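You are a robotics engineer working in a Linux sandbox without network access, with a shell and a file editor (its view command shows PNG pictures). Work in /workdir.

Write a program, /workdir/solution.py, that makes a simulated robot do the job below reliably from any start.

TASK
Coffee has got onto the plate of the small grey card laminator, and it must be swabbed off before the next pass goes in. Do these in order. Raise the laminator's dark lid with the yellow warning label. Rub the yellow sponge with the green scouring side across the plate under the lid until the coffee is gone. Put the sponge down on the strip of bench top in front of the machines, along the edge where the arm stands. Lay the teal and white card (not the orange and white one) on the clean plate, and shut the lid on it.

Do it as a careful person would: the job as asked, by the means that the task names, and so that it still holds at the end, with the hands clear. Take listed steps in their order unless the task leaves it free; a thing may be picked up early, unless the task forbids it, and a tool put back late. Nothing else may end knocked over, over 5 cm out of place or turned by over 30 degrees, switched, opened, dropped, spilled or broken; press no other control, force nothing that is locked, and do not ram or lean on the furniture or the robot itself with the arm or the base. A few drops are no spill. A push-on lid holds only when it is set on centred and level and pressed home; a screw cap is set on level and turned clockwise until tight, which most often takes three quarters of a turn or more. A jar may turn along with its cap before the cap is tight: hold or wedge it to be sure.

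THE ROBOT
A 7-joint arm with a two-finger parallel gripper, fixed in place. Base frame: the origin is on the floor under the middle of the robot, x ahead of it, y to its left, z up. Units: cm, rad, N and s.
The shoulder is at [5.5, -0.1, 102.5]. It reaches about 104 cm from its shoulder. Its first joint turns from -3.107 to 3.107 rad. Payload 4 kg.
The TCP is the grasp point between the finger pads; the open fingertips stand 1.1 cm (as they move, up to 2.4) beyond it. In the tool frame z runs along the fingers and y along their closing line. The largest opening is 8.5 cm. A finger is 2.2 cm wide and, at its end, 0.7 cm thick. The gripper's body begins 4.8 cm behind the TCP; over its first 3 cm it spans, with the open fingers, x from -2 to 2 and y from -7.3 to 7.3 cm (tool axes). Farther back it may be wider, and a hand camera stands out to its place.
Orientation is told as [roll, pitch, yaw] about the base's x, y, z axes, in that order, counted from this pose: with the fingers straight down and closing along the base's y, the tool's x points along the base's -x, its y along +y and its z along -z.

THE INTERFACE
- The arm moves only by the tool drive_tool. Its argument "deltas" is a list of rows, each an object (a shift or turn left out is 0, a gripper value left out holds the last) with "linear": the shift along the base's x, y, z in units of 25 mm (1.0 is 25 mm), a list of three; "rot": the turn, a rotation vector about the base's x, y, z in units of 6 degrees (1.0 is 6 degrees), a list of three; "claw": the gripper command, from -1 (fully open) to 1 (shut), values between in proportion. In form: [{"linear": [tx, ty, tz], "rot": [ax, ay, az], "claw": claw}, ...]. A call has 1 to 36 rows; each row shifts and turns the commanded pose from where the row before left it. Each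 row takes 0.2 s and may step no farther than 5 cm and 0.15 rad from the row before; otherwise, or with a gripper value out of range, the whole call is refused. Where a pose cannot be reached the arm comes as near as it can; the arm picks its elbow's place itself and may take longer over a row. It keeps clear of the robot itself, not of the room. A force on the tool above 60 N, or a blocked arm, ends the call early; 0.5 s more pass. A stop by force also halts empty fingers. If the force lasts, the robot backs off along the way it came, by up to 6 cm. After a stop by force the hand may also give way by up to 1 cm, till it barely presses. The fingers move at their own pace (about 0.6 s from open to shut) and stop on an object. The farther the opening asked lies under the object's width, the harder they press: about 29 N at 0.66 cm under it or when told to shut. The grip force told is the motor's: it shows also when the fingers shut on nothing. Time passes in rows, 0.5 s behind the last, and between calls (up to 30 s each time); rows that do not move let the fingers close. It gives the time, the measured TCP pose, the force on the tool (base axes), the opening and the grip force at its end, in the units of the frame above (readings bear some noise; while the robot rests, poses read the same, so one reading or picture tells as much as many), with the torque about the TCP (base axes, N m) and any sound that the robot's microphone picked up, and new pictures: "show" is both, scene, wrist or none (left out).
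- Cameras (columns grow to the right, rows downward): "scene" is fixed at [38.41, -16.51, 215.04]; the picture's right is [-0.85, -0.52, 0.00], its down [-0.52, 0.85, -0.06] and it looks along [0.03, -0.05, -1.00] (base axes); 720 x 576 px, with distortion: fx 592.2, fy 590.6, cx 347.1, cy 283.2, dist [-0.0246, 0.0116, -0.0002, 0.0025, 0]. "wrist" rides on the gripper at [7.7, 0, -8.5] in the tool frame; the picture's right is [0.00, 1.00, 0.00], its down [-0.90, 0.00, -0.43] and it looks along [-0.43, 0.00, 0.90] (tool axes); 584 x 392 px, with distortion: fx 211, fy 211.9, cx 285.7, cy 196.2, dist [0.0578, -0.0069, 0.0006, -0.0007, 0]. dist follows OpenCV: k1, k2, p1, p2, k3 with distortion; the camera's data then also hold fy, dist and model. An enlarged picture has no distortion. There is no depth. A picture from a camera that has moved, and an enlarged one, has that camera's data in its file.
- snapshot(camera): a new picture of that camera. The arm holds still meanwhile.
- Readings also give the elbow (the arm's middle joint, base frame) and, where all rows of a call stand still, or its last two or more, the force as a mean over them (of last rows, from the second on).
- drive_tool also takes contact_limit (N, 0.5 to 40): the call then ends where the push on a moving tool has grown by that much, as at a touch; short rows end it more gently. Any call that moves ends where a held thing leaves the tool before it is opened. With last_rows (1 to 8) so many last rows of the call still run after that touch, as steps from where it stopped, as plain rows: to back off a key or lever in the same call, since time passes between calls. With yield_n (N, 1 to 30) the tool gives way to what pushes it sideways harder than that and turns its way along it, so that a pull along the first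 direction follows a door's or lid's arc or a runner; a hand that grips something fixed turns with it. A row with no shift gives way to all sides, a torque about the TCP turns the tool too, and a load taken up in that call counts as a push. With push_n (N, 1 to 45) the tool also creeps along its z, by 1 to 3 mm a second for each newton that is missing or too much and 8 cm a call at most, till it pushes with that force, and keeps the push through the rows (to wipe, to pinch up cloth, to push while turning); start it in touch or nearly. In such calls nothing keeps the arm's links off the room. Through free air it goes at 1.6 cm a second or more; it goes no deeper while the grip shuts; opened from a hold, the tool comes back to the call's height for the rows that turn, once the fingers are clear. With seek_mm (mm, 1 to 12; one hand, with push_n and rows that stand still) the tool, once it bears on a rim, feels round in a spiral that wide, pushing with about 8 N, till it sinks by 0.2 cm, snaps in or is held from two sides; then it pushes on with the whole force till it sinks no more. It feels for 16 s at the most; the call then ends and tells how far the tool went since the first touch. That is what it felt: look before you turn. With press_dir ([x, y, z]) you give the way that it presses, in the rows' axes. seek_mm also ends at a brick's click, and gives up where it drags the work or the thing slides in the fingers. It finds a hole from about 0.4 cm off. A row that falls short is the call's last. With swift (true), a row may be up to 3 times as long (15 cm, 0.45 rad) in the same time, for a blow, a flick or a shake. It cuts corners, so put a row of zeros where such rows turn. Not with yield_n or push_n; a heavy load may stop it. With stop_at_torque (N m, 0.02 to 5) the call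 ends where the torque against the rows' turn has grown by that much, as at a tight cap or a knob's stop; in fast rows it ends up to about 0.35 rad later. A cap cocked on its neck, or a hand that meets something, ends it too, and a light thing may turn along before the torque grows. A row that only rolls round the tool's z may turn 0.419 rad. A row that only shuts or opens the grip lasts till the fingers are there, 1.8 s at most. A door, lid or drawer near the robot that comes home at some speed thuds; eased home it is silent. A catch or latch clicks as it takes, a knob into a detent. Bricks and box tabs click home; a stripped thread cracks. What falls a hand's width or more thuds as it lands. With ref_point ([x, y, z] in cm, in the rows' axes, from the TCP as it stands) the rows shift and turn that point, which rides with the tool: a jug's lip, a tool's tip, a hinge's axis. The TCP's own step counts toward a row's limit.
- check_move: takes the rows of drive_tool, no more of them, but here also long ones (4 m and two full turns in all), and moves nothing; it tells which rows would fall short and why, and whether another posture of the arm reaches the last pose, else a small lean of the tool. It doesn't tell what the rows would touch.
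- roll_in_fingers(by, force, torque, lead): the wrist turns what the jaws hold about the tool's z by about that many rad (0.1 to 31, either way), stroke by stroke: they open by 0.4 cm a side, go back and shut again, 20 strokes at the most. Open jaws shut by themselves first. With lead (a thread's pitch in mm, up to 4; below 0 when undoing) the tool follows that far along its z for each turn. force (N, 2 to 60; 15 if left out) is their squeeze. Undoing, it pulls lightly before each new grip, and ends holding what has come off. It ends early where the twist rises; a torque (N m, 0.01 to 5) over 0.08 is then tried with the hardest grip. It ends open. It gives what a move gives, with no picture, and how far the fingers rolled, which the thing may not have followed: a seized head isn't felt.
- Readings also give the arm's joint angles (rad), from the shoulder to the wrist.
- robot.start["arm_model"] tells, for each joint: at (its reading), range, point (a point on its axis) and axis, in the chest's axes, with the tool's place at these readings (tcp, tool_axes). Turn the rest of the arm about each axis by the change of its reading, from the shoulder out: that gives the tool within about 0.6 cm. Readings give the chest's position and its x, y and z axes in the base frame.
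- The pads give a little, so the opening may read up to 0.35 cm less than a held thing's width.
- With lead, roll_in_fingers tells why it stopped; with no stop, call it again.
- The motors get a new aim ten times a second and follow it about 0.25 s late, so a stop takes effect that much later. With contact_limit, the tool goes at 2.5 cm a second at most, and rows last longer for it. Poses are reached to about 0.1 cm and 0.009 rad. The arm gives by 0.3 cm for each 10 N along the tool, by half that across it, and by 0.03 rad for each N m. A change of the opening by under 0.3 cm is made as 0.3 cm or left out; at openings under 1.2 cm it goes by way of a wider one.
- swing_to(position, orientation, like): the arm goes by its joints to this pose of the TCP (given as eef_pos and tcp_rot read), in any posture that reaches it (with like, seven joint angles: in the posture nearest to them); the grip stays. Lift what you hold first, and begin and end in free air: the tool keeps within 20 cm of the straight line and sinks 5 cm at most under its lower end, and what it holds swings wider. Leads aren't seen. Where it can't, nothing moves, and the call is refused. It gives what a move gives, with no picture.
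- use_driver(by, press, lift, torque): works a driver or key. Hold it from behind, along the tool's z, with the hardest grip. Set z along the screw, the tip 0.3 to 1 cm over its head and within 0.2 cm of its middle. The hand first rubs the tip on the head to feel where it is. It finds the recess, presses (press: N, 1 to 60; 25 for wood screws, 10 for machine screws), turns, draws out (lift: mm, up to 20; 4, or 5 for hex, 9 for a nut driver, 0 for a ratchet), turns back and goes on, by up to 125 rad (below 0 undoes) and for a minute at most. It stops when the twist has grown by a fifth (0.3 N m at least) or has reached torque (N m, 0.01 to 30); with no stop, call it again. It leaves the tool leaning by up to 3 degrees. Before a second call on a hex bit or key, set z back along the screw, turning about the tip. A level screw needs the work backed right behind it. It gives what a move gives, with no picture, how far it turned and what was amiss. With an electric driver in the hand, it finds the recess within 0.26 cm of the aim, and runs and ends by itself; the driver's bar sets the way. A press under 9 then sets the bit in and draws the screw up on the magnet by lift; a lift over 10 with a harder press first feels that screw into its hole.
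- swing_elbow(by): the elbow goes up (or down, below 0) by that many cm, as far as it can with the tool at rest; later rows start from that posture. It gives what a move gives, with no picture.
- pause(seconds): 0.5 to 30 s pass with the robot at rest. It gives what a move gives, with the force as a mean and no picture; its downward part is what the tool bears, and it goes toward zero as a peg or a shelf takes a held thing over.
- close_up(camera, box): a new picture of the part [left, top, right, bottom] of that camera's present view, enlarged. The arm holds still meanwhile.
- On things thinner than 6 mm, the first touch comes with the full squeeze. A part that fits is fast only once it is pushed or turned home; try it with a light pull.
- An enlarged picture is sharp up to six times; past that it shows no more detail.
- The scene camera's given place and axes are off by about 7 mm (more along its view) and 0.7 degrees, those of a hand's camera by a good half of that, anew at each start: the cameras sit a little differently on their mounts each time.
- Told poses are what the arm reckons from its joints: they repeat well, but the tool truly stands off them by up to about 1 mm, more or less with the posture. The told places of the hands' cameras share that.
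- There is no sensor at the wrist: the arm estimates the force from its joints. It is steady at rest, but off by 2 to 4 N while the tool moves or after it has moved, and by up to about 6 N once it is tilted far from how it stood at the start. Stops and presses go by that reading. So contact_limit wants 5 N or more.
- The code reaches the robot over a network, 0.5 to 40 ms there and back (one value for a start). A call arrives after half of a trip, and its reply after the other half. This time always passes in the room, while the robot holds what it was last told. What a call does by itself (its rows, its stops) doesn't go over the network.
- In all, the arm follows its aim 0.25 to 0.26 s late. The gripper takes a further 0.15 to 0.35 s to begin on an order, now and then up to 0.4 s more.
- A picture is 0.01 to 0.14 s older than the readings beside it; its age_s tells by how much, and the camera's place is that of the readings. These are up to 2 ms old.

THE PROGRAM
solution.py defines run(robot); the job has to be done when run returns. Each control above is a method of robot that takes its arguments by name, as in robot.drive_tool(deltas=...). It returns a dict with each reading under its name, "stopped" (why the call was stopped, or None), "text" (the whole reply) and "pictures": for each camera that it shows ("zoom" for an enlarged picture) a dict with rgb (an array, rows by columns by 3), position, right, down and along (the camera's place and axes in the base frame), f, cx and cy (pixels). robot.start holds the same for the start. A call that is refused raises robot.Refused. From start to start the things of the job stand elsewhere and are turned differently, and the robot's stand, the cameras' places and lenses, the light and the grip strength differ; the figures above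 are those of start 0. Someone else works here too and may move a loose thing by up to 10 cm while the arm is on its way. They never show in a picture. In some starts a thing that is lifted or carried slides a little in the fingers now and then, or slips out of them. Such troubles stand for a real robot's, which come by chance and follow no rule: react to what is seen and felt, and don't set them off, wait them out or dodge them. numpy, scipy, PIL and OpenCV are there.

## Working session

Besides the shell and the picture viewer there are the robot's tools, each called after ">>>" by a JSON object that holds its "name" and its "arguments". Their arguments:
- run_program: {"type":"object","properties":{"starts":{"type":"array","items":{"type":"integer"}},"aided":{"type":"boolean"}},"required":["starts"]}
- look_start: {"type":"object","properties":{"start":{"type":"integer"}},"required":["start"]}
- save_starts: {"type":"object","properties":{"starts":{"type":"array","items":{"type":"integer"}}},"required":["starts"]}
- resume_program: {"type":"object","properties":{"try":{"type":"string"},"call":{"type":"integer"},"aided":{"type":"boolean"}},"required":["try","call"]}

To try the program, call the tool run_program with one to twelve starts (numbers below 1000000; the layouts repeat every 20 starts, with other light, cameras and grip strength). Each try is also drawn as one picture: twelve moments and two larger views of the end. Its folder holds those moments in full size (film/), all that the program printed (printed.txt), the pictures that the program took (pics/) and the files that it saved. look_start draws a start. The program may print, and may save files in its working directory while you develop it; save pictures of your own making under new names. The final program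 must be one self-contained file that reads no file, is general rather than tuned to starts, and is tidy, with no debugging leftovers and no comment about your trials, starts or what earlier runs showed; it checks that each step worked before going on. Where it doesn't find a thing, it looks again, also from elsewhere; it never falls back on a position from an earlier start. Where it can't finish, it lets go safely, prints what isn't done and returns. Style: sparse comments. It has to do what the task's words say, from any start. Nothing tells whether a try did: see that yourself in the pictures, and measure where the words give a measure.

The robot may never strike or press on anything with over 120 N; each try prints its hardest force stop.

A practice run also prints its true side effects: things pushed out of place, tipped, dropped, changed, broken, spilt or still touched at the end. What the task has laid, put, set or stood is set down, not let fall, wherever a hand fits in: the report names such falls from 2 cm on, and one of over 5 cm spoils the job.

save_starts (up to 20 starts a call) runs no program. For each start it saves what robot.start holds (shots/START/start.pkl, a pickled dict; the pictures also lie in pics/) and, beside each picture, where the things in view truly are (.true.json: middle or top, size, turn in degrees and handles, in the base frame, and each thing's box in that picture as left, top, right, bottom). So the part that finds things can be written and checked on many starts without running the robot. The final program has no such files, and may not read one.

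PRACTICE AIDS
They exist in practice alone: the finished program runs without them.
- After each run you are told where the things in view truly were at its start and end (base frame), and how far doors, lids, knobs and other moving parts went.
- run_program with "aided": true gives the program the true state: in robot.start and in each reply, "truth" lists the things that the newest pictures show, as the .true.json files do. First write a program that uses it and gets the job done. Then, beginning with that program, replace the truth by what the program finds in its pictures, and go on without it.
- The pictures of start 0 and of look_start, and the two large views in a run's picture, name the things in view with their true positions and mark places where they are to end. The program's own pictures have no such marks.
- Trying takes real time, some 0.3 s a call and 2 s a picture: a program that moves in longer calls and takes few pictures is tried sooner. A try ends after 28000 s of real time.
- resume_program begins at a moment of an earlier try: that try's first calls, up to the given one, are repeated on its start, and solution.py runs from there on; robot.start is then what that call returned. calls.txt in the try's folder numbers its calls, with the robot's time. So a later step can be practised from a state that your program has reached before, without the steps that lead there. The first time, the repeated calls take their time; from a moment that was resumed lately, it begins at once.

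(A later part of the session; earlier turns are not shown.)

```bash
cd /workdir && wc -l src/*.py dev/*.py && cat src/1_head.py src/3_arm.py
```

```text
  128 src/1_head.py
  292 src/2_vision.py
  179 src/3_arm.py
  138 src/4_eyes.py
  426 src/5_job.py
  121 dev/base.py
   26 dev/common.py
   11 dev/ed.py
   36 dev/k1.py
   13 dev/lib.py
   16 dev/m1.py
    8 dev/m2.py
    4 dev/m3.py
   10 dev/mont.py
   10 dev/o.py
    8 dev/sum.py
   20 dev/t1.py
   19 dev/t2.py
   21 dev/t3.py
   11 dev/t4.py
   11 dev/t5.py
    8 dev/t6.py
    9 dev/t7.py
   54 dev/tail.py
 1579 total
"""Raise the laminator's lid, swab its plate, lay the teal card on it and shut the lid.

Work is done in the laminator's frame: the origin is on the bench top under the middle of
the plate, x runs along the hinge toward the keys, y away from the bench's front edge, z up.
Lengths are in cm, angles in degrees, joint angles in rad. A pose is (position, axes).
"""
from collections import namedtuple
from itertools import islice, product

import cv2
import numpy as np
from scipy import ndimage
from scipy.optimize import least_squares, minimize
from scipy.spatial.transform import Rotation

USUAL_BENCH_HEIGHT = 88.0
EDGING = 1.5
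STRIP_DEPTH = 13.0
PLATE, PLATE_Z = (11.0, 10.0), 5.5
HOUSING = ((-8.0, -9.5, 0.0), (18.0, 10.0, 6.0))
LID_SHUT = ((-6.6, -9.0, 0.0), (6.6, 8.0, 8.2))
LID_RAISED = ((-6.6, 4.6, 0.0), (6.6, 9.0, 24.0))
LID_SWEEP = ((-6.6, -9.0, 0.0), (6.6, 9.0, 24.0))
HINGE = np.array([0.0, 7.0, 7.9])
TAB_RADIUS, TAB_DROP, TAB_WIDTH = 15.1, 0.4, 7.0
LID_OPEN = 93.5
LABEL = np.array([0.0, 0.0, 7.92])
KEY = np.array([12.28, -3.0, 5.7])
DISPLAY = np.array([12.28, 5.05, 5.45])
SPONGE = (9.0, 6.0, 3.2)
CARD, CARD_THICKNESS = (8.56, 5.4), 0.08
CARD_RADIUS = np.hypot(*CARD) / 2
CARD_DIAGONAL = np.degrees(np.arctan2(CARD[1], CARD[0]))

FULLY_OPEN = 8.5
HALF_FINGER = 1.1
HAND_CAMERA = np.array([7.7, 0.0, -8.5])
TOOL_DOWN = np.diag([-1.0, 1.0, -1.0])
UP = np.array([0.0, 0.0, 1.0])

Rect = namedtuple("Rect", "centre yaw size score")


class Unfinished(Exception):
    """A step could not be done."""


def turn(axis, degrees):
    return Rotation.from_euler(axis, degrees, degrees=True).as_matrix()


def fold(degrees, about=0.0):
    """The same line direction, within a quarter turn of `about`."""
    return (degrees - about + 90) % 180 - 90 + about


def hand(heading, lean, on_side=False):
    """Tool axes with the fingers leaning from straight down toward `heading` (0 is +y).

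    They close level, camera on top; `on_side`, one finger lies under the other.
    """
    upright = np.array([[0.0, 1, 0], [1, 0, 0], [0, 0, -1]])
    return turn("z", heading) @ turn("x", lean) @ upright @ turn("z", 90 * on_side)


def fingertip(opening):
    """How far the fingertips stand beyond the TCP; their links swing on an arc."""
    return np.sqrt(5.7 ** 2 - (opening / 2 - 0.55) ** 2) - 3.3


def shifted(pose, by):
    return pose[0] + by, pose[1]


def backed(pose, distance):
    return shifted(pose, -distance * pose[1][:, 2])


def between(start, end, step, angle):
    """Poses from just after `start` to `end`, at most `step` cm and `angle` rad apart."""
    shift = end[0] - start[0]
    spin = Rotation.from_matrix(end[1] @ start[1].T).as_rotvec()
    count = int(max(np.linalg.norm(shift) / step, np.linalg.norm(spin) / angle)) + 1
    return [(start[0] + shift * t, Rotation.from_rotvec(spin * t).as_matrix() @ start[1])
            for t in np.arange(1, count + 1) / count]


def corners(rect, depth):
    """The corners of a box that reaches `depth` below the rectangle."""
    box = np.array(list(product((-0.5, 0.5), (-0.5, 0.5), (0, -1)))) * (*rect.size, depth)
    return rect.centre + box @ turn("z", rect.yaw).T


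def hand_parts(opening):
    """Corner points, in the tool frame, of convex pieces that enclose the gripper."""
    half, tip = opening / 2, fingertip(opening)
    parts = [list(product((-3.8, 3.8), (-4.3, 4.3), (-7.5, -14))) +
             list(product((-2.2, 2.2), (-3.5, 3.5), (-4.8,)))]
    for side in (-1, 1):
        root = list(product((-1.4, 1.4), (side * half, side * (half + 1.5)), (tip - 3.4,)))
        parts.append(root + list(product((-1.1, 1.1), (side * half, side * (half + 0.8)), (tip,))))
        parts.append(root + list(product((-2, 2), (side * half, side * (half + 3.2)), (tip - 5.4,))) +
                     list(product((-2, 2), (0, side * (6.3 + half / 4)), (-7.8,))))
    return [np.array(part, float) for part in parts]


class Frame:
    """A level frame that stands in the robot's base frame."""

    def __init__(self, origin=(0.0, 0.0, USUAL_BENCH_HEIGHT), yaw=0.0):
        self.origin, self.yaw, self.axes = np.array(origin, float), yaw, turn("z", yaw)

    def moved(self, shift, yaw):
        return Frame(self.origin + self.axes @ shift, self.yaw + yaw)

    def to_base(self, pose):
        return self.origin + self.axes @ pose[0], self.axes @ pose[1]

    def from_base(self, pose):
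        return self.axes.T @ (pose[0] - self.origin), self.axes.T @ pose[1]

    def point(self, x, y):
        return self.origin + self.axes @ (x, y, 0)

    def inset(self, points):
        return (points - self.origin) @ self.axes[:, 1]


class Kinematics:
    """The arm's joints, from the model that the robot gives; poses are in the base frame."""

    LENGTH = 30.0

    def __init__(self, start):
        model, chest = start["arm_model"], np.array(start["chest axes"])
        self.zero, self.limits = np.array(model["at"]), np.array(model["range"])
        self.points = np.array(model["point"]) @ chest + start["chest position"]
        self.axes = np.array(model["axis"]) @ chest
        self.tcp = np.array(model["tcp"]) @ chest + start["chest position"]
        self.tool = (np.array(model["tool_axes"]) @ chest).T
        self.shoulder = self.points[1]

    def forward(self, joints):
        """The tool's pose and Jacobian."""
        rotation, shift, points, axes = np.eye(3), np.zeros(3), [], []
        turns = Rotation.from_rotvec(self.axes * (joints - self.zero)[:, None]).as_matrix()
        for point, axis, matrix in zip(self.points, self.axes, turns):
            points.append(rotation @ point + shift)
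            axes.append(rotation @ axis)
            shift, rotation = shift + rotation @ (point - matrix @ point), rotation @ matrix
        tcp = rotation @ self.tcp + shift
        return (tcp, rotation @ self.tool), np.hstack([np.cross(axes, tcp - points) / self.LENGTH, axes]).T

    def solve(self, pose, joints, rounds, keep_swivel=False):
        """Joints for the pose by least joint motion, as the arm itself moves; None if out of reach."""
        for _ in range(rounds):
            (tcp, axes), jacobian = self.forward(joints)
            error = np.append((pose[0] - tcp) / self.LENGTH, Rotation.from_matrix(pose[1] @ axes.T).as_rotvec())
            if abs(error).max() < 1e-3:
                return joints
            if keep_swivel:
                jacobian[:, 2] = 0
            change = jacobian.T @ np.linalg.solve(jacobian @ jacobian.T + 2e-4 * np.eye(6), error)
            joints = joints + change / max(1, abs(change).max() / 0.4)
            joints[3] = max(joints[3], self.limits[3, 0])
        return None

    def postures(self, pose):
        """Elbow-up postures that reach the pose, with the wrist bent either way."""
        wrist = pose[0] - np.linalg.norm(self.tcp - self.points[5]) * pose[1][:, 2] - self.shoulder
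        for swivel in (0.0, -0.4, 0.4, -0.8, 0.8):
            guess = np.array([np.arctan2(wrist[1], wrist[0]) + 0.6 * swivel, 0.6, swivel, 1.4, -0.3, 1.0, 0.0])
            joints = self.solve(pose, guess, 50, keep_swivel=True)
            if joints is not None:
                flipped = np.append(joints[:4], (joints[4] + np.pi, -joints[5], joints[6] + np.pi))
                yield from ((posture + np.pi) % (2 * np.pi) - np.pi for posture in (joints, flipped))

    def leeway(self, joints, poses):
        """How near a joint comes to its end, or the wrist to straight, on moves through the poses."""
        track, last = [joints], self.forward(joints)[0]
        for pose in poses:
            for waypoint in between(last, pose, 2.5, 0.08):
                joints = self.solve(waypoint, joints, 8)
                if joints is None:
                    return -np.inf
                track.append(joints)
            last = pose
        wrist_bend = min(abs(joints[5]) for joints in track)
        return min(np.min(track - self.limits[:, 0]), np.min(self.limits[:, 1] - track), wrist_bend + 0.12)


class Arm:
    """Moves the tool by poses of `frame`, and keeps track of the pose last commanded."""

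    def __init__(self, robot):
        self.robot, self.reply = robot, robot.start
        self.model = Kinematics(robot.start)
        self.frame, self.obstacles, self.load = Frame(), [], []
        self.aim = self.sensed()

    def sensed(self):
        return (np.array(self.reply["eef_pos"], float),
                Rotation.from_euler("xyz", self.reply["tcp_rot"]).as_matrix() @ TOOL_DOWN)

    @property
    def pose(self):
        return self.frame.from_base(self.sensed())

    @property
    def joints(self):
        return np.array(self.reply["joint angles"], float)

    @property
    def opening(self):
        return float(np.clip(self.reply["width"], 0, FULLY_OPEN))

    def bearing(self, point):
        """The heading from the shoulder toward the point."""
        way = point - self.frame.from_base((self.model.shoulder, np.eye(3)))[0]
        return np.degrees(np.arctan2(-way[0], way[1]))

    def grip(self, opening, outline=()):
        """Set the fingers; `outline` gives the corners of what they take."""
        self.reply = self.robot.drive_tool(deltas=[{"claw": float(1 - 2 * opening / FULLY_OPEN)}])
        self.load = [(corner - self.pose[0]) @ self.pose[1] for corner in outline]

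    def rest(self, seconds=0.5):
        self.reply = self.robot.pause(seconds=seconds)

    def move(self, *poses, step=3.0, angle=0.12, limit=None):
        """Go straight through the poses; False if the arm was stopped or fell short."""
        path = [self.aim]
        for pose in poses:
            path += between(path[-1], self.frame.to_base(pose), step, angle)
        options = {"contact_limit": limit} if limit else {}
        for first in range(0, len(path) - 1, 36):
            legs = list(zip(path[first:first + 36], path[first + 1:first + 37]))
            rows = [{"linear": ((end[0] - start[0]) / 2.5).tolist(),
                     "rot": (Rotation.from_matrix(end[1] @ start[1].T).as_rotvec(degrees=True) / 6).tolist()}
                    for start, end in legs]
            self.reply = self.robot.drive_tool(deltas=rows, **options)
            self.aim, sensed = legs[-1][1], self.sensed()
            stopped = self.reply["stopped"] or ""
            if "row's line" in stopped:
                self.aim = min((pose for leg in legs for pose in between(*leg, 0.03, 0.003)), key=lambda pose:
                               np.sum((pose[0] - sensed[0]) ** 2) + 30 * np.sum((pose[1] - sensed[1]) ** 2))
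                return False
            if stopped or "out of reach" in self.reply["text"] or np.linalg.norm(self.aim[0] - sensed[0]) > 1.2:
                self.aim = sensed
                return False
        return True

    def clearance(self, pose, floor, opening):
        """Least distance of the hand, camera, wrist and load from the obstacles and above `floor`."""
        extras = (list(product((5.0, 10.5), (-2.2, 2.2), (-7.5, -12.0))) +
                  list(product((-4.0, 4.0), (-4.0, 4.0), (-19.0, -25.0, -31.0))))
        points = np.vstack(hand_parts(opening) + extras + self.load) @ pose[1].T + pose[0]
        gaps = [np.maximum(low - points, points - high).max(1).min() for low, high in self.obstacles]
        return min(gaps + [points[:, 2].min() - floor])

    def swing_is_clear(self, start, end):
        gaps = [self.clearance(self.frame.from_base(self.model.forward(joints)[0]), SPONGE[2], self.opening)
                for joints in np.linspace(start, end, 25)]
        return min(gaps) > min(3.0, gaps[0], gaps[-1]) - 0.5

    def raised(self, joints):
        """The posture with the shoulder drawn back until the hand is well above everything."""
        for _ in range(20):
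            if self.clearance(self.frame.from_base(self.model.forward(joints)[0]), 16.0, FULLY_OPEN) > 8.0:
                break
            joints = joints - 0.04 * np.eye(7)[1]
        return joints

    def swing_directly(self, joints, target=None, halvings=3):
        """Go straight by the joints; a way that the robot refuses as a whole is offered in halves."""
        pose = target or self.model.forward(joints)[0]
        try:
            self.reply = self.robot.swing_to(
                position=pose[0].tolist(), like=joints.tolist(),
                orientation=Rotation.from_matrix(pose[1] @ TOOL_DOWN).as_euler("xyz").tolist())
        except self.robot.Refused:
            return (halvings > 0 and self.swing_directly((self.joints + joints) / 2, None, halvings - 1)
                    and self.swing_directly(joints, target, halvings - 1))
        self.aim = self.sensed() if self.reply["stopped"] else pose
        return not self.reply["stopped"]

    def swing(self, joints, target=None):
        """Go by the joints, over the top if the direct way is not clear; `target` is the exact pose."""
        above_here, above_there = self.raised(self.joints), self.raised(joints)
        for stops in ([], [above_there], [above_here], [above_here, above_there]):
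            if all(map(self.swing_is_clear, [self.joints] + stops, stops + [joints])):
                return all(map(self.swing_directly, stops)) and self.swing_directly(joints, target)
        return False

    def postures_for(self, route):
        """Postures at the route's first pose from which the rest can be followed, best first."""
        poses = [self.frame.to_base(pose) for pose in route]
        rated = [(self.model.leeway(joints, poses[1:]), joints) for joints in self.model.postures(poses[0])]
        rated.sort(key=lambda item: 0.15 * abs(item[1][2]) + 0.06 * np.linalg.norm(item[1] - self.joints)
                   - min(item[0], 0.45))
        return [joints for leeway, joints in rated if leeway > 0.1]

    def begin(self, route):
        """Swing to the route's first pose, in a posture that suits all of it."""
        return any(self.swing(joints, self.frame.to_base(route[0])) for joints in self.postures_for(route))
```

```bash
cd /workdir && cat src/5_job.py
```

```text
class Lid:
    """Turns the lid by its tab. The hand turns with it and takes a new hold between strokes."""

    STROKE, LOWEST_HAND, SAG, AJAR = 25.0, 15.0, 0.35, 5.0

    def __init__(self, arm, eyes):
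        self.arm, self.eyes, self.angle = arm, eyes, 0.0

    @staticmethod
    def hold(angle, elevation):
        tab = HINGE + turn("x", -angle) @ (0, -TAB_RADIUS, -TAB_DROP)
        return backed((tab, hand(0, 90 - elevation)), fingertip(TAB_WIDTH) - 1.0)

    def felt_angle(self):
        _, y, z = backed(self.arm.pose, 1.0 - fingertip(TAB_WIDTH))[0] - HINGE
        return np.degrees(np.arctan2(z, -y) + np.arctan2(TAB_DROP, TAB_RADIUS))

    def stroke(self, start, end, count=13):
        return [self.hold(angle, self.LOWEST_HAND + angle - min(start, end)) for angle in np.linspace(start, end, count)]

    def has_tab(self):
        return abs(self.arm.opening - TAB_WIDTH) < 0.3 and self.arm.reply["grip_force"] > 4

    def ease_home(self):
        """Lower the held lid, slowly over the last of the way; True once it is felt to bear."""
        way = [self.hold(angle, self.LOWEST_HAND + max(angle, 0)) for angle in np.arange(self.angle, -self.AJAR, -1.0)]
        last = 2 * int(self.AJAR) + 1
        return self.arm.move(*way[:-last]) and not self.arm.move(*way[-last:], step=0.08, limit=8)

    def turn_to(self, goal):
        """One attempt; `angle` tells afterwards how far the lid got."""
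        arm, count = self.arm, int(abs(goal - self.angle) / self.STROKE) + 1
        stops = np.linspace(self.angle, goal, count + 1)
        plan = [pose for start, end in zip(stops, stops[1:]) for pose in self.stroke(start, end, 3)]
        ready = backed(plan[0], 4)
        clear = shifted(ready, (0, -2, 3))
        arm.grip(FULLY_OPEN)
        if not arm.begin([clear, ready] + plan):
            raise Unfinished("the lid is out of reach")
        whole = arm.move(ready)
        if self.angle == 0 and not self.eyes.realign(self.eyes.look(KEY / 2, 14), 1.5, False):
            arm.move(clear)
            self.eyes.survey()
            return False
        for end in stops[1:]:
            first, *rest = self.stroke(self.angle, end)
            whole = whole and arm.move(first, step=0.5, limit=10 if end == stops[1] else None)
            if whole:
                arm.grip(TAB_WIDTH - 0.4)
                whole = self.has_tab()
            if not whole:
                break
            whole = (arm.move(*rest) if end > 0 else self.ease_home()) and self.has_tab()
            self.angle = max(self.felt_angle() - self.SAG, 0)
            arm.grip(FULLY_OPEN)
        if not whole:
            arm.grip(FULLY_OPEN)
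        arm.move(backed(arm.pose, 4), shifted(backed(arm.pose, 7), (0, -2, 2)))
        arm.obstacles = [HOUSING, LID_RAISED if self.angle > 80 else LID_SHUT if self.angle < 10 else LID_SWEEP]
        return whole

    def lift(self):
        for _ in range(4):
            if self.turn_to(LID_OPEN) and any(self.eyes.plate_views()):
                return
        raise Unfinished("the lid would not come up")

    def looks_shut(self):
        for view in self.eyes.views(np.array([4.0, 0.0, 7.0]), 24, 13, [(0, 65), (-30, 55)]):
            view = self.eyes.realign(view, 1.5, False)
            if view and any(point is LABEL for point, _ in find_landmarks(view, 1.0, False)):
                return True
        return False

    def shut(self):
        for _ in range(4):
            if self.turn_to(0.0) and self.angle < 3 and self.looks_shut():
                return
            if self.angle > 80:
                any(self.eyes.plate_views())
        raise Unfinished("the lid would not shut")


class Sponge:
    """Takes the sponge across its width with a leaning hand, which then reaches the plate."""

    RUBBING_LEANS, STEEP_LEANS = (43.0, 37.0), (20.0, 0.0)
    SQUEEZE, CARRY_HEIGHT = 4.4, PLATE_Z + 2.0

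    def __init__(self, arm, eyes):
        self.arm, self.eyes = arm, eyes
        self.lean, self.last_seen, self.card, self.was_set_down = None, None, None, False

    def hold(self, foot, heading, lean):
        """The pose that holds the sponge with the middle of its underside at `foot`."""
        axes = hand(heading, lean)
        lowest = axes @ (-HALF_FINGER, 0, fingertip(self.SQUEEZE))
        return foot + (0.9 - lowest[2]) * UP - 0.7 * axes[:, 2] * (1, 1, 0), axes

    def held(self):
        return self.SQUEEZE - 0.2 < self.arm.opening < SPONGE[1] and self.arm.reply["grip_force"] > 2

    def find(self):
        sponge = self.eyes.search(find_sponge, self.last_seen)
        if not sponge:
            raise Unfinished("the sponge is not to be seen")
        self.last_seen = sponge.centre
        return sponge

    def descent(self, foot, heading, lean):
        """From the carrying height down to the hold on a sponge that lies at `foot`."""
        grasp = self.hold(foot, heading, lean)
        return [shifted(grasp, max(self.CARRY_HEIGHT - foot[2], 5.0) * UP), grasp]

    def reach_for(self, sponge):
        """Go above the sponge and give the pose to grip it: a steep one, if no leaning hand gets there."""
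        foot, bearing = sponge.centre - SPONGE[2] * UP, self.arm.bearing(sponge.centre)
        along = fold(sponge.yaw + 90, bearing)
        headings = [along] + [along - np.sign(along - bearing) * 180] * int(abs(along - bearing) > 60)
        for self.lean, heading in product(self.RUBBING_LEANS + self.STEEP_LEANS, headings):
            route = self.descent(foot, heading, self.lean)
            if self.arm.clearance(route[1], 0.0, FULLY_OPEN) > 0.2 and self.arm.begin(route):
                return route[1]
        raise Unfinished("the sponge is out of reach")

    def take(self):
        arm, self.was_set_down = self.arm, False
        for _ in range(6):
            arm.grip(FULLY_OPEN)
            sponge = self.find()
            grasp = self.reach_for(sponge)
            view = self.eyes.look(sponge.centre, 60)
            self.card = find_card(view, sponge.centre, 40, 20) or self.card
            again = find_sponge(view, sponge.centre, 16, 16)
            if again:
                self.last_seen = again.centre
            if not same_place(again, sponge, 0.6):
                continue
            if arm.move(shifted(grasp, 3.5 * UP)) and arm.move(grasp, step=0.5, limit=8):
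                arm.grip(self.SQUEEZE, corners(sponge, SPONGE[2]))
                if self.held():
                    arm.move(shifted(grasp, (self.CARRY_HEIGHT + SPONGE[2] - sponge.centre[2]) * UP), step=1.5)
                if self.held():
                    return
            self.let_go()
        raise Unfinished("the sponge could not be gripped")

    def let_go(self):
        self.last_seen = self.arm.pose[0] * (1, 1, 0)
        self.arm.grip(FULLY_OPEN)
        self.arm.move(shifted(self.arm.pose, 6 * UP), step=1.5)

    def lower(self, rest):
        """Come down until the sponge bears, at about the pose `rest`; the height that it bears at."""
        self.arm.move(shifted(rest, -0.55 * UP), step=0.2, limit=6)
        return self.arm.pose[0][2] - rest[0][2]

    def rub(self, press):
        """Go before the plate, rub to and fro across it and come back; False if the sponge was lost."""
        arm = self.arm
        before = self.hold(np.array([0.0, -14.5, self.CARRY_HEIGHT]), 0, self.lean)
        foot = np.array([0.0, -0.5, PLATE_Z])
        rest = self.hold(foot, 0, self.lean)
        if not arm.begin([before, rest]) and self.held():
            raise Unfinished("the plate is out of reach")
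        if self.held():
            self.eyes.realign(self.eyes.look(KEY / 2, 16), 11.0, True)
        if self.held() and arm.move(shifted(rest, (0, -2, 2)), step=2.0):
            arm.move(shifted(rest, 2 * UP), step=0.5, limit=8)
            level = self.lower(rest)
            if level > 0.6:
                # It has crept down in the fingers: take it deeper while the plate bears it.
                arm.grip(SPONGE[1] + 1.5)
                arm.move(rest, step=0.3, limit=8)
                arm.grip(self.SQUEEZE, corners(Rect(foot + SPONGE[2] * UP, 90, SPONGE[:2], 0), SPONGE[2]))
                level = 0.1
            level -= press
            strokes = [shifted(rest, (x, y, level)) for y in (0, -1, 0) for x in (-3, 3)]
            arm.move(shifted(rest, level * UP), *strokes, shifted(rest, (0, -1, level)), step=0.6)
        if self.held():
            arm.move(shifted(rest, (0, -1.5, 2)), before, step=1.5)
        return self.held()

    def swab(self):
        rubs = 0
        for _ in range(9):
            if not self.held():
                self.take()
            if self.lean in self.STEEP_LEANS:
                self.set_down(to_regrip=True)
            elif self.rub(0.1 + 0.05 * rubs):
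                rubs += 1
                view = self.eyes.look(KEY / 2, 14)
                if coffee_area(self.eyes.realign(view, 2.0, True) or view) < 0.03:
                    return
            else:
                self.let_go()
        raise Unfinished("coffee is left on the plate")

    def free_places(self):
        """(foot, heading) on the front strip, best first: bare bench, out of the card's way."""
        edge, view = self.eyes.edge, self.eyes.overhead()
        patch = Patch(view, edge.origin + (-20, 8, 0), 50, 20, 0.25)
        room = room_map(patch, edge, ~patch.bare_bench())
        card = find_card(view, edge.origin + (-10, 8, 0), 40, 15) or self.card
        launch = edge.point(0, 4)
        lane = np.linspace(card.centre if card else launch, launch, 12)
        outline = np.array(list(product((-3.5, 0, 3.5), (-4.5, 0, 4.5), (0,))))
        rated = []
        for x, heading in product(np.arange(-56, 14, 1.5), (0, -30, -60, -90, 30)):
            foot, heading = edge.point(x, STRIP_DEPTH / 2 - 1), heading + edge.yaw
            points = foot + outline @ turn("z", heading).T
            from_lane = np.linalg.norm(points[:, None] - lane, axis=-1).min()
            rating = 3 * min(room(points).min(), 2.5) + 1.5 * min(from_lane, 8.5) - 0.08 * abs(x) - 0.005 * abs(heading)
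            rated.append((rating, foot, heading))
        return [place[1:] for place in sorted(rated, key=lambda place: -place[0])]

    def set_down(self, to_regrip=False):
        arm = self.arm
        for foot, heading in self.free_places():
            if to_regrip and not arm.postures_for(self.descent(foot, heading, self.RUBBING_LEANS[0])):
                continue
            above, rest = self.descent(foot, heading, self.lean)
            if arm.begin([above, rest]) or not self.held():
                self.was_set_down = self.held() and arm.move(shifted(rest, 2 * UP), step=1.5) and self.held()
                if self.was_set_down:
                    self.lower(rest)
                self.let_go()
                return
        raise Unfinished("no place for the sponge is within reach")

    def put_away(self):
        for _ in range(5):
            if self.was_set_down and abs(self.eyes.edge.inset(self.find().centre) - STRIP_DEPTH / 2 + 1) < 2:
                return
            if not self.held():
                self.take()
            self.set_down()
        raise Unfinished("the sponge does not lie on the front strip")


class Card:
    """Slides a corner of the card over the bench's edge, pinches its faces and lays it down."""

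    AT_EDGE = 90 - CARD_DIAGONAL

    def __init__(self, arm, eyes):
        self.arm, self.eyes, self.last_seen = arm, eyes, None

    def slide(self, card, stops, heading, lean, opening, offset=np.zeros(3)):
        """Press two fingertips on the card and take it through (centre, turn) stops; False if out of reach."""
        arm = self.arm

        def touching(centre, spin):
            axes = hand(heading + spin, lean)
            contact = (-HALF_FINGER if lean else 0, 0, fingertip(opening))
            return np.append(centre[:2], card.centre[2]) + turn("z", spin) @ offset - axes @ contact, axes

        start, way = touching(card.centre, 0), [touching(*stop) for stop in stops]
        if not arm.begin([shifted(start, 6 * UP), start, *way, shifted(way[-1], 6 * UP)]):
            return False
        arm.grip(opening)
        arm.move(shifted(start, 2.5 * UP))
        patch = Patch(self.eyes.look(card.centre, 9), card.centre, 9, 9, 0.08)
        if same_place(patch.match(card_field(patch), CARD, [card.yaw]), card, 0.5):
            arm.move(shifted(start, 0.7 * UP))
            arm.move(shifted(start, -0.6 * UP), step=0.1, limit=7)
            level = arm.pose[0][2] - start[0][2]
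            if level < 0.6:
                press = (min(level, 0.15) - 0.25) * UP
                arm.move(shifted(start, press))
                arm.move(*[shifted(pose, press) for pose in way], step=0.6, angle=0.06)
                self.last_seen = stops[-1][0]
            arm.move(shifted(arm.pose, UP), step=0.3)
        arm.move(shifted(arm.pose, 5 * UP))
        arm.grip(FULLY_OPEN)
        return True

    def free_way(self, card, least_length):
        """Two stops that take the card, clear of other things, to where the hand can pinch it."""
        edge = self.eyes.edge
        middle = (card.centre + edge.point(0, 6)) / 2
        view = next(self.eyes.bench_views(middle, 28, 60), None) or self.eyes.overhead()
        patch = Patch(view, middle, 36, 20, 0.25)
        room = room_map(patch, edge, patch.seen & ~patch.bare_bench() & ~patch.covered_by(card, 0.7))
        rated = []
        for x in np.arange(-14.0, 9.0, 2.0):
            if not self.arm.postures_for([self.pinch(edge.point(x, 0), edge.yaw)[0]]):
                continue
            goal = edge.point(x, 5)
            for bend in product((0, -5, 5), (0, 5, 10, -4), (0,)):
                via = (card.centre + goal) / 2 + bend
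                points = np.vstack([np.linspace(card.centre, via, 10), np.linspace(via, goal, 10),
                                    np.linspace(goal, edge.point(x, 0), 10)])
                if edge.inset(via) > 1.5:
                    crowding = np.sum(np.maximum(CARD_RADIUS + 1.5 - room(points), 0) ** 2)
                    spare = np.linalg.norm([via - card.centre, via - goal], axis=1).sum() - least_length
                    rated.append((crowding + max(0.2 * spare, -spare) + 0.3 * abs(x + 1), via, goal))
        if not rated:
            raise Unfinished("the bench's edge is out of reach")
        return min(rated, key=lambda way: way[0])[1:]

    def line_up(self, card):
        """Bring the card near the edge with its diagonal square to it; it turns best while it travels."""
        spin, bearing = fold(self.eyes.edge.yaw + self.AT_EDGE - card.yaw), self.arm.bearing(card.centre)
        via, goal = self.free_way(card, 2 + 0.13 * abs(spin))
        if self.eyes.edge.inset(card.centre) > 0.5 + 3.5 * abs(np.sin(np.radians(card.yaw - self.eyes.edge.yaw))):
            if self.slide(card, [(via, 0.4 * spin), (goal, spin)], fold(card.yaw, bearing - spin / 2), 0, 6.3):
                return
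        for heading, lean in ((self.eyes.edge.yaw, 0), (bearing, 20), (bearing, 40)):
            if self.slide(card, [(via, 0), (goal, 0)], heading, lean, 2.0, self.eyes.edge.axes[:, 1] * 0.7):
                return
        raise Unfinished("the card is out of reach")

    def pinch(self, centre, heading):
        """The level pose on the overhanging corner, and how far the far corner lies beyond the TCP."""
        edge, axes = self.eyes.edge, hand(heading, 90, on_side=True)
        askew = np.radians(heading - edge.yaw)
        behind = (edge.inset(centre) + EDGING + 0.7 + HALF_FINGER * abs(np.sin(askew))) / np.cos(askew) + fingertip(0)
        return backed((centre, axes), behind), behind + CARD_RADIUS

    def held(self):
        return 0.02 < self.arm.opening < 0.4 and self.arm.reply["grip_force"] > 4

    def carry(self, card):
        """Take the card from the edge, set its far corner on the plate and draw the finger from under it."""
        arm = self.arm
        heading = fold(card.yaw - self.AT_EDGE)
        grasp, length = self.pinch(card.centre, heading)

        def holding(corner, toward, slope):
            return backed((np.asarray(corner, float), hand(toward, 90 - slope, on_side=True)), length)

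        lifted = backed(grasp, -length)[0] + 0.8 * UP
        inward = [holding(lifted, heading, 0), holding(lifted + (0, 3, 0), heading, 20),
                  holding((lifted[0] / 2, -13, PLATE_Z + 2), 0, 40)]
        corner, slope = np.array([CARD[0] / 2, CARD[1] / 2, PLATE_Z]), 30
        near, over, down = (holding(corner + by, -self.AT_EDGE, slope) for by in ((0, -7, 2), 1.5 * UP, 0.15 * UP))
        under = corner * (-1, -1, 1) + 0.9 * UP - down[1] @ (0, 0.7, fingertip(1.4)), down[1]
        free = shifted(under, -2.0 * down[1][:, 2] * (1, 1, 0))
        ready, laying = backed(grasp, 4.5), [near, over, down, under, free]
        if not arm.postures_for(laying):
            raise Unfinished("the plate is out of reach")
        if not arm.begin([shifted(ready, 10 * UP), ready, grasp, *inward]):
            return False
        arm.grip(2.2)
        arm.move(ready)
        arm.move(grasp, step=0.4, limit=9)
        arm.grip(0, corners(card, CARD_THICKNESS))
        if not self.held():
            arm.grip(2.2)
            arm.move(ready, shifted(ready, 10 * UP), step=1.0)
        else:
            if (arm.move(inward[0], step=0.3) and arm.move(*inward[1:], step=1.5, angle=0.08)
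                    and arm.begin(laying) and self.held() and arm.move(over, step=1.0)):
                arm.move(down, step=0.2, limit=7)
                arm.grip(1.4)
                arm.move(under, free, step=0.3, limit=10)
            elif self.held():
                raise Unfinished("the way to the plate is blocked")
            self.last_seen = backed(arm.pose, -7)[0] * (1, 1, 0)
            arm.move(shifted(arm.pose, (0, -3, 6)))
        arm.grip(FULLY_OPEN)
        return True

    def centre_on_plate(self, card):
        spin = fold(-card.yaw)
        for heading, opening in ((card.yaw, 5.0), (-25 - spin / 2, 2.5)):
            if -80 < heading < 25 and any(self.slide(card, [(PLATE_Z * UP, spin)], heading, lean, opening)
                                          for lean in (45, 55)):
                return
        raise Unfinished("the card lies askew on the laminator")

    def lay(self):
        lined_up = False
        for _ in range(20):
            card = self.eyes.search(find_card, self.last_seen)
            if not card:
                raise Unfinished("the teal card is not to be seen")
            lined_up = lined_up and np.linalg.norm((card.centre - self.last_seen)[:2]) < 2.5
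            self.last_seen, edge = card.centre, self.eyes.edge
            if on_laminator(card.centre):
                reach = abs(card.centre[:2]) + abs(turn("z", card.yaw)[:2, :2]) @ CARD / 2
                if all(reach < np.array(PLATE) / 2 - (0.35, 0.7)):
                    return
                self.centre_on_plate(card)
            elif not lined_up or abs(fold(card.yaw - edge.yaw - self.AT_EDGE)) > 9:
                self.line_up(card)
                lined_up = True
            elif edge.inset(card.centre) > 0.75:
                inward = edge.axes[:, 1]
                goal = card.centre + (0.15 - edge.inset(card.centre)) * inward
                lined_up = self.slide(card, [(goal, 0)], edge.yaw, 0, 2.5, 1.0 * inward)
            else:
                lined_up = self.carry(card)
        raise Unfinished("the card could not be laid on the plate")


def withdraw(arm, eyes):
    """Set down whatever is held, let go and lift the hand clear."""
    if arm.reply["grip_force"] > 2:
        if eyes.edge_in_base is not None and eyes.edge.inset(arm.pose[0]) > 0:
            arm.move(shifted(arm.pose, (2 - arm.pose[0][2]) * UP), step=0.3, limit=6)
        arm.grip(min(arm.opening + 2.5, FULLY_OPEN))
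        arm.move(backed(arm.pose, 6), step=1.0)
    if arm.obstacles:
        arm.swing(arm.raised(arm.joints))


def run(robot):
    arm = Arm(robot)
    eyes = Eyes(robot, arm)
    lid, sponge, card = Lid(arm, eyes), Sponge(arm, eyes), Card(arm, eyes)
    steps = [("find the laminator", eyes.survey), ("raise the lid", lid.lift),
             ("swab the plate", sponge.swab), ("put the sponge down", sponge.put_away),
             ("lay the card on the plate", card.lay), ("shut the lid", lid.shut),
             ("see that the sponge still lies in its place", sponge.put_away)]
    for number, (_, step) in enumerate(steps):
        try:
            step()
        except (Unfinished, robot.Refused) as reason:
            print(f"Stopped, as {reason}. Not done: {', '.join(name for name, _ in steps[number:])}.")
            break
    else:
        print("The job is done.")
    withdraw(arm, eyes)
```

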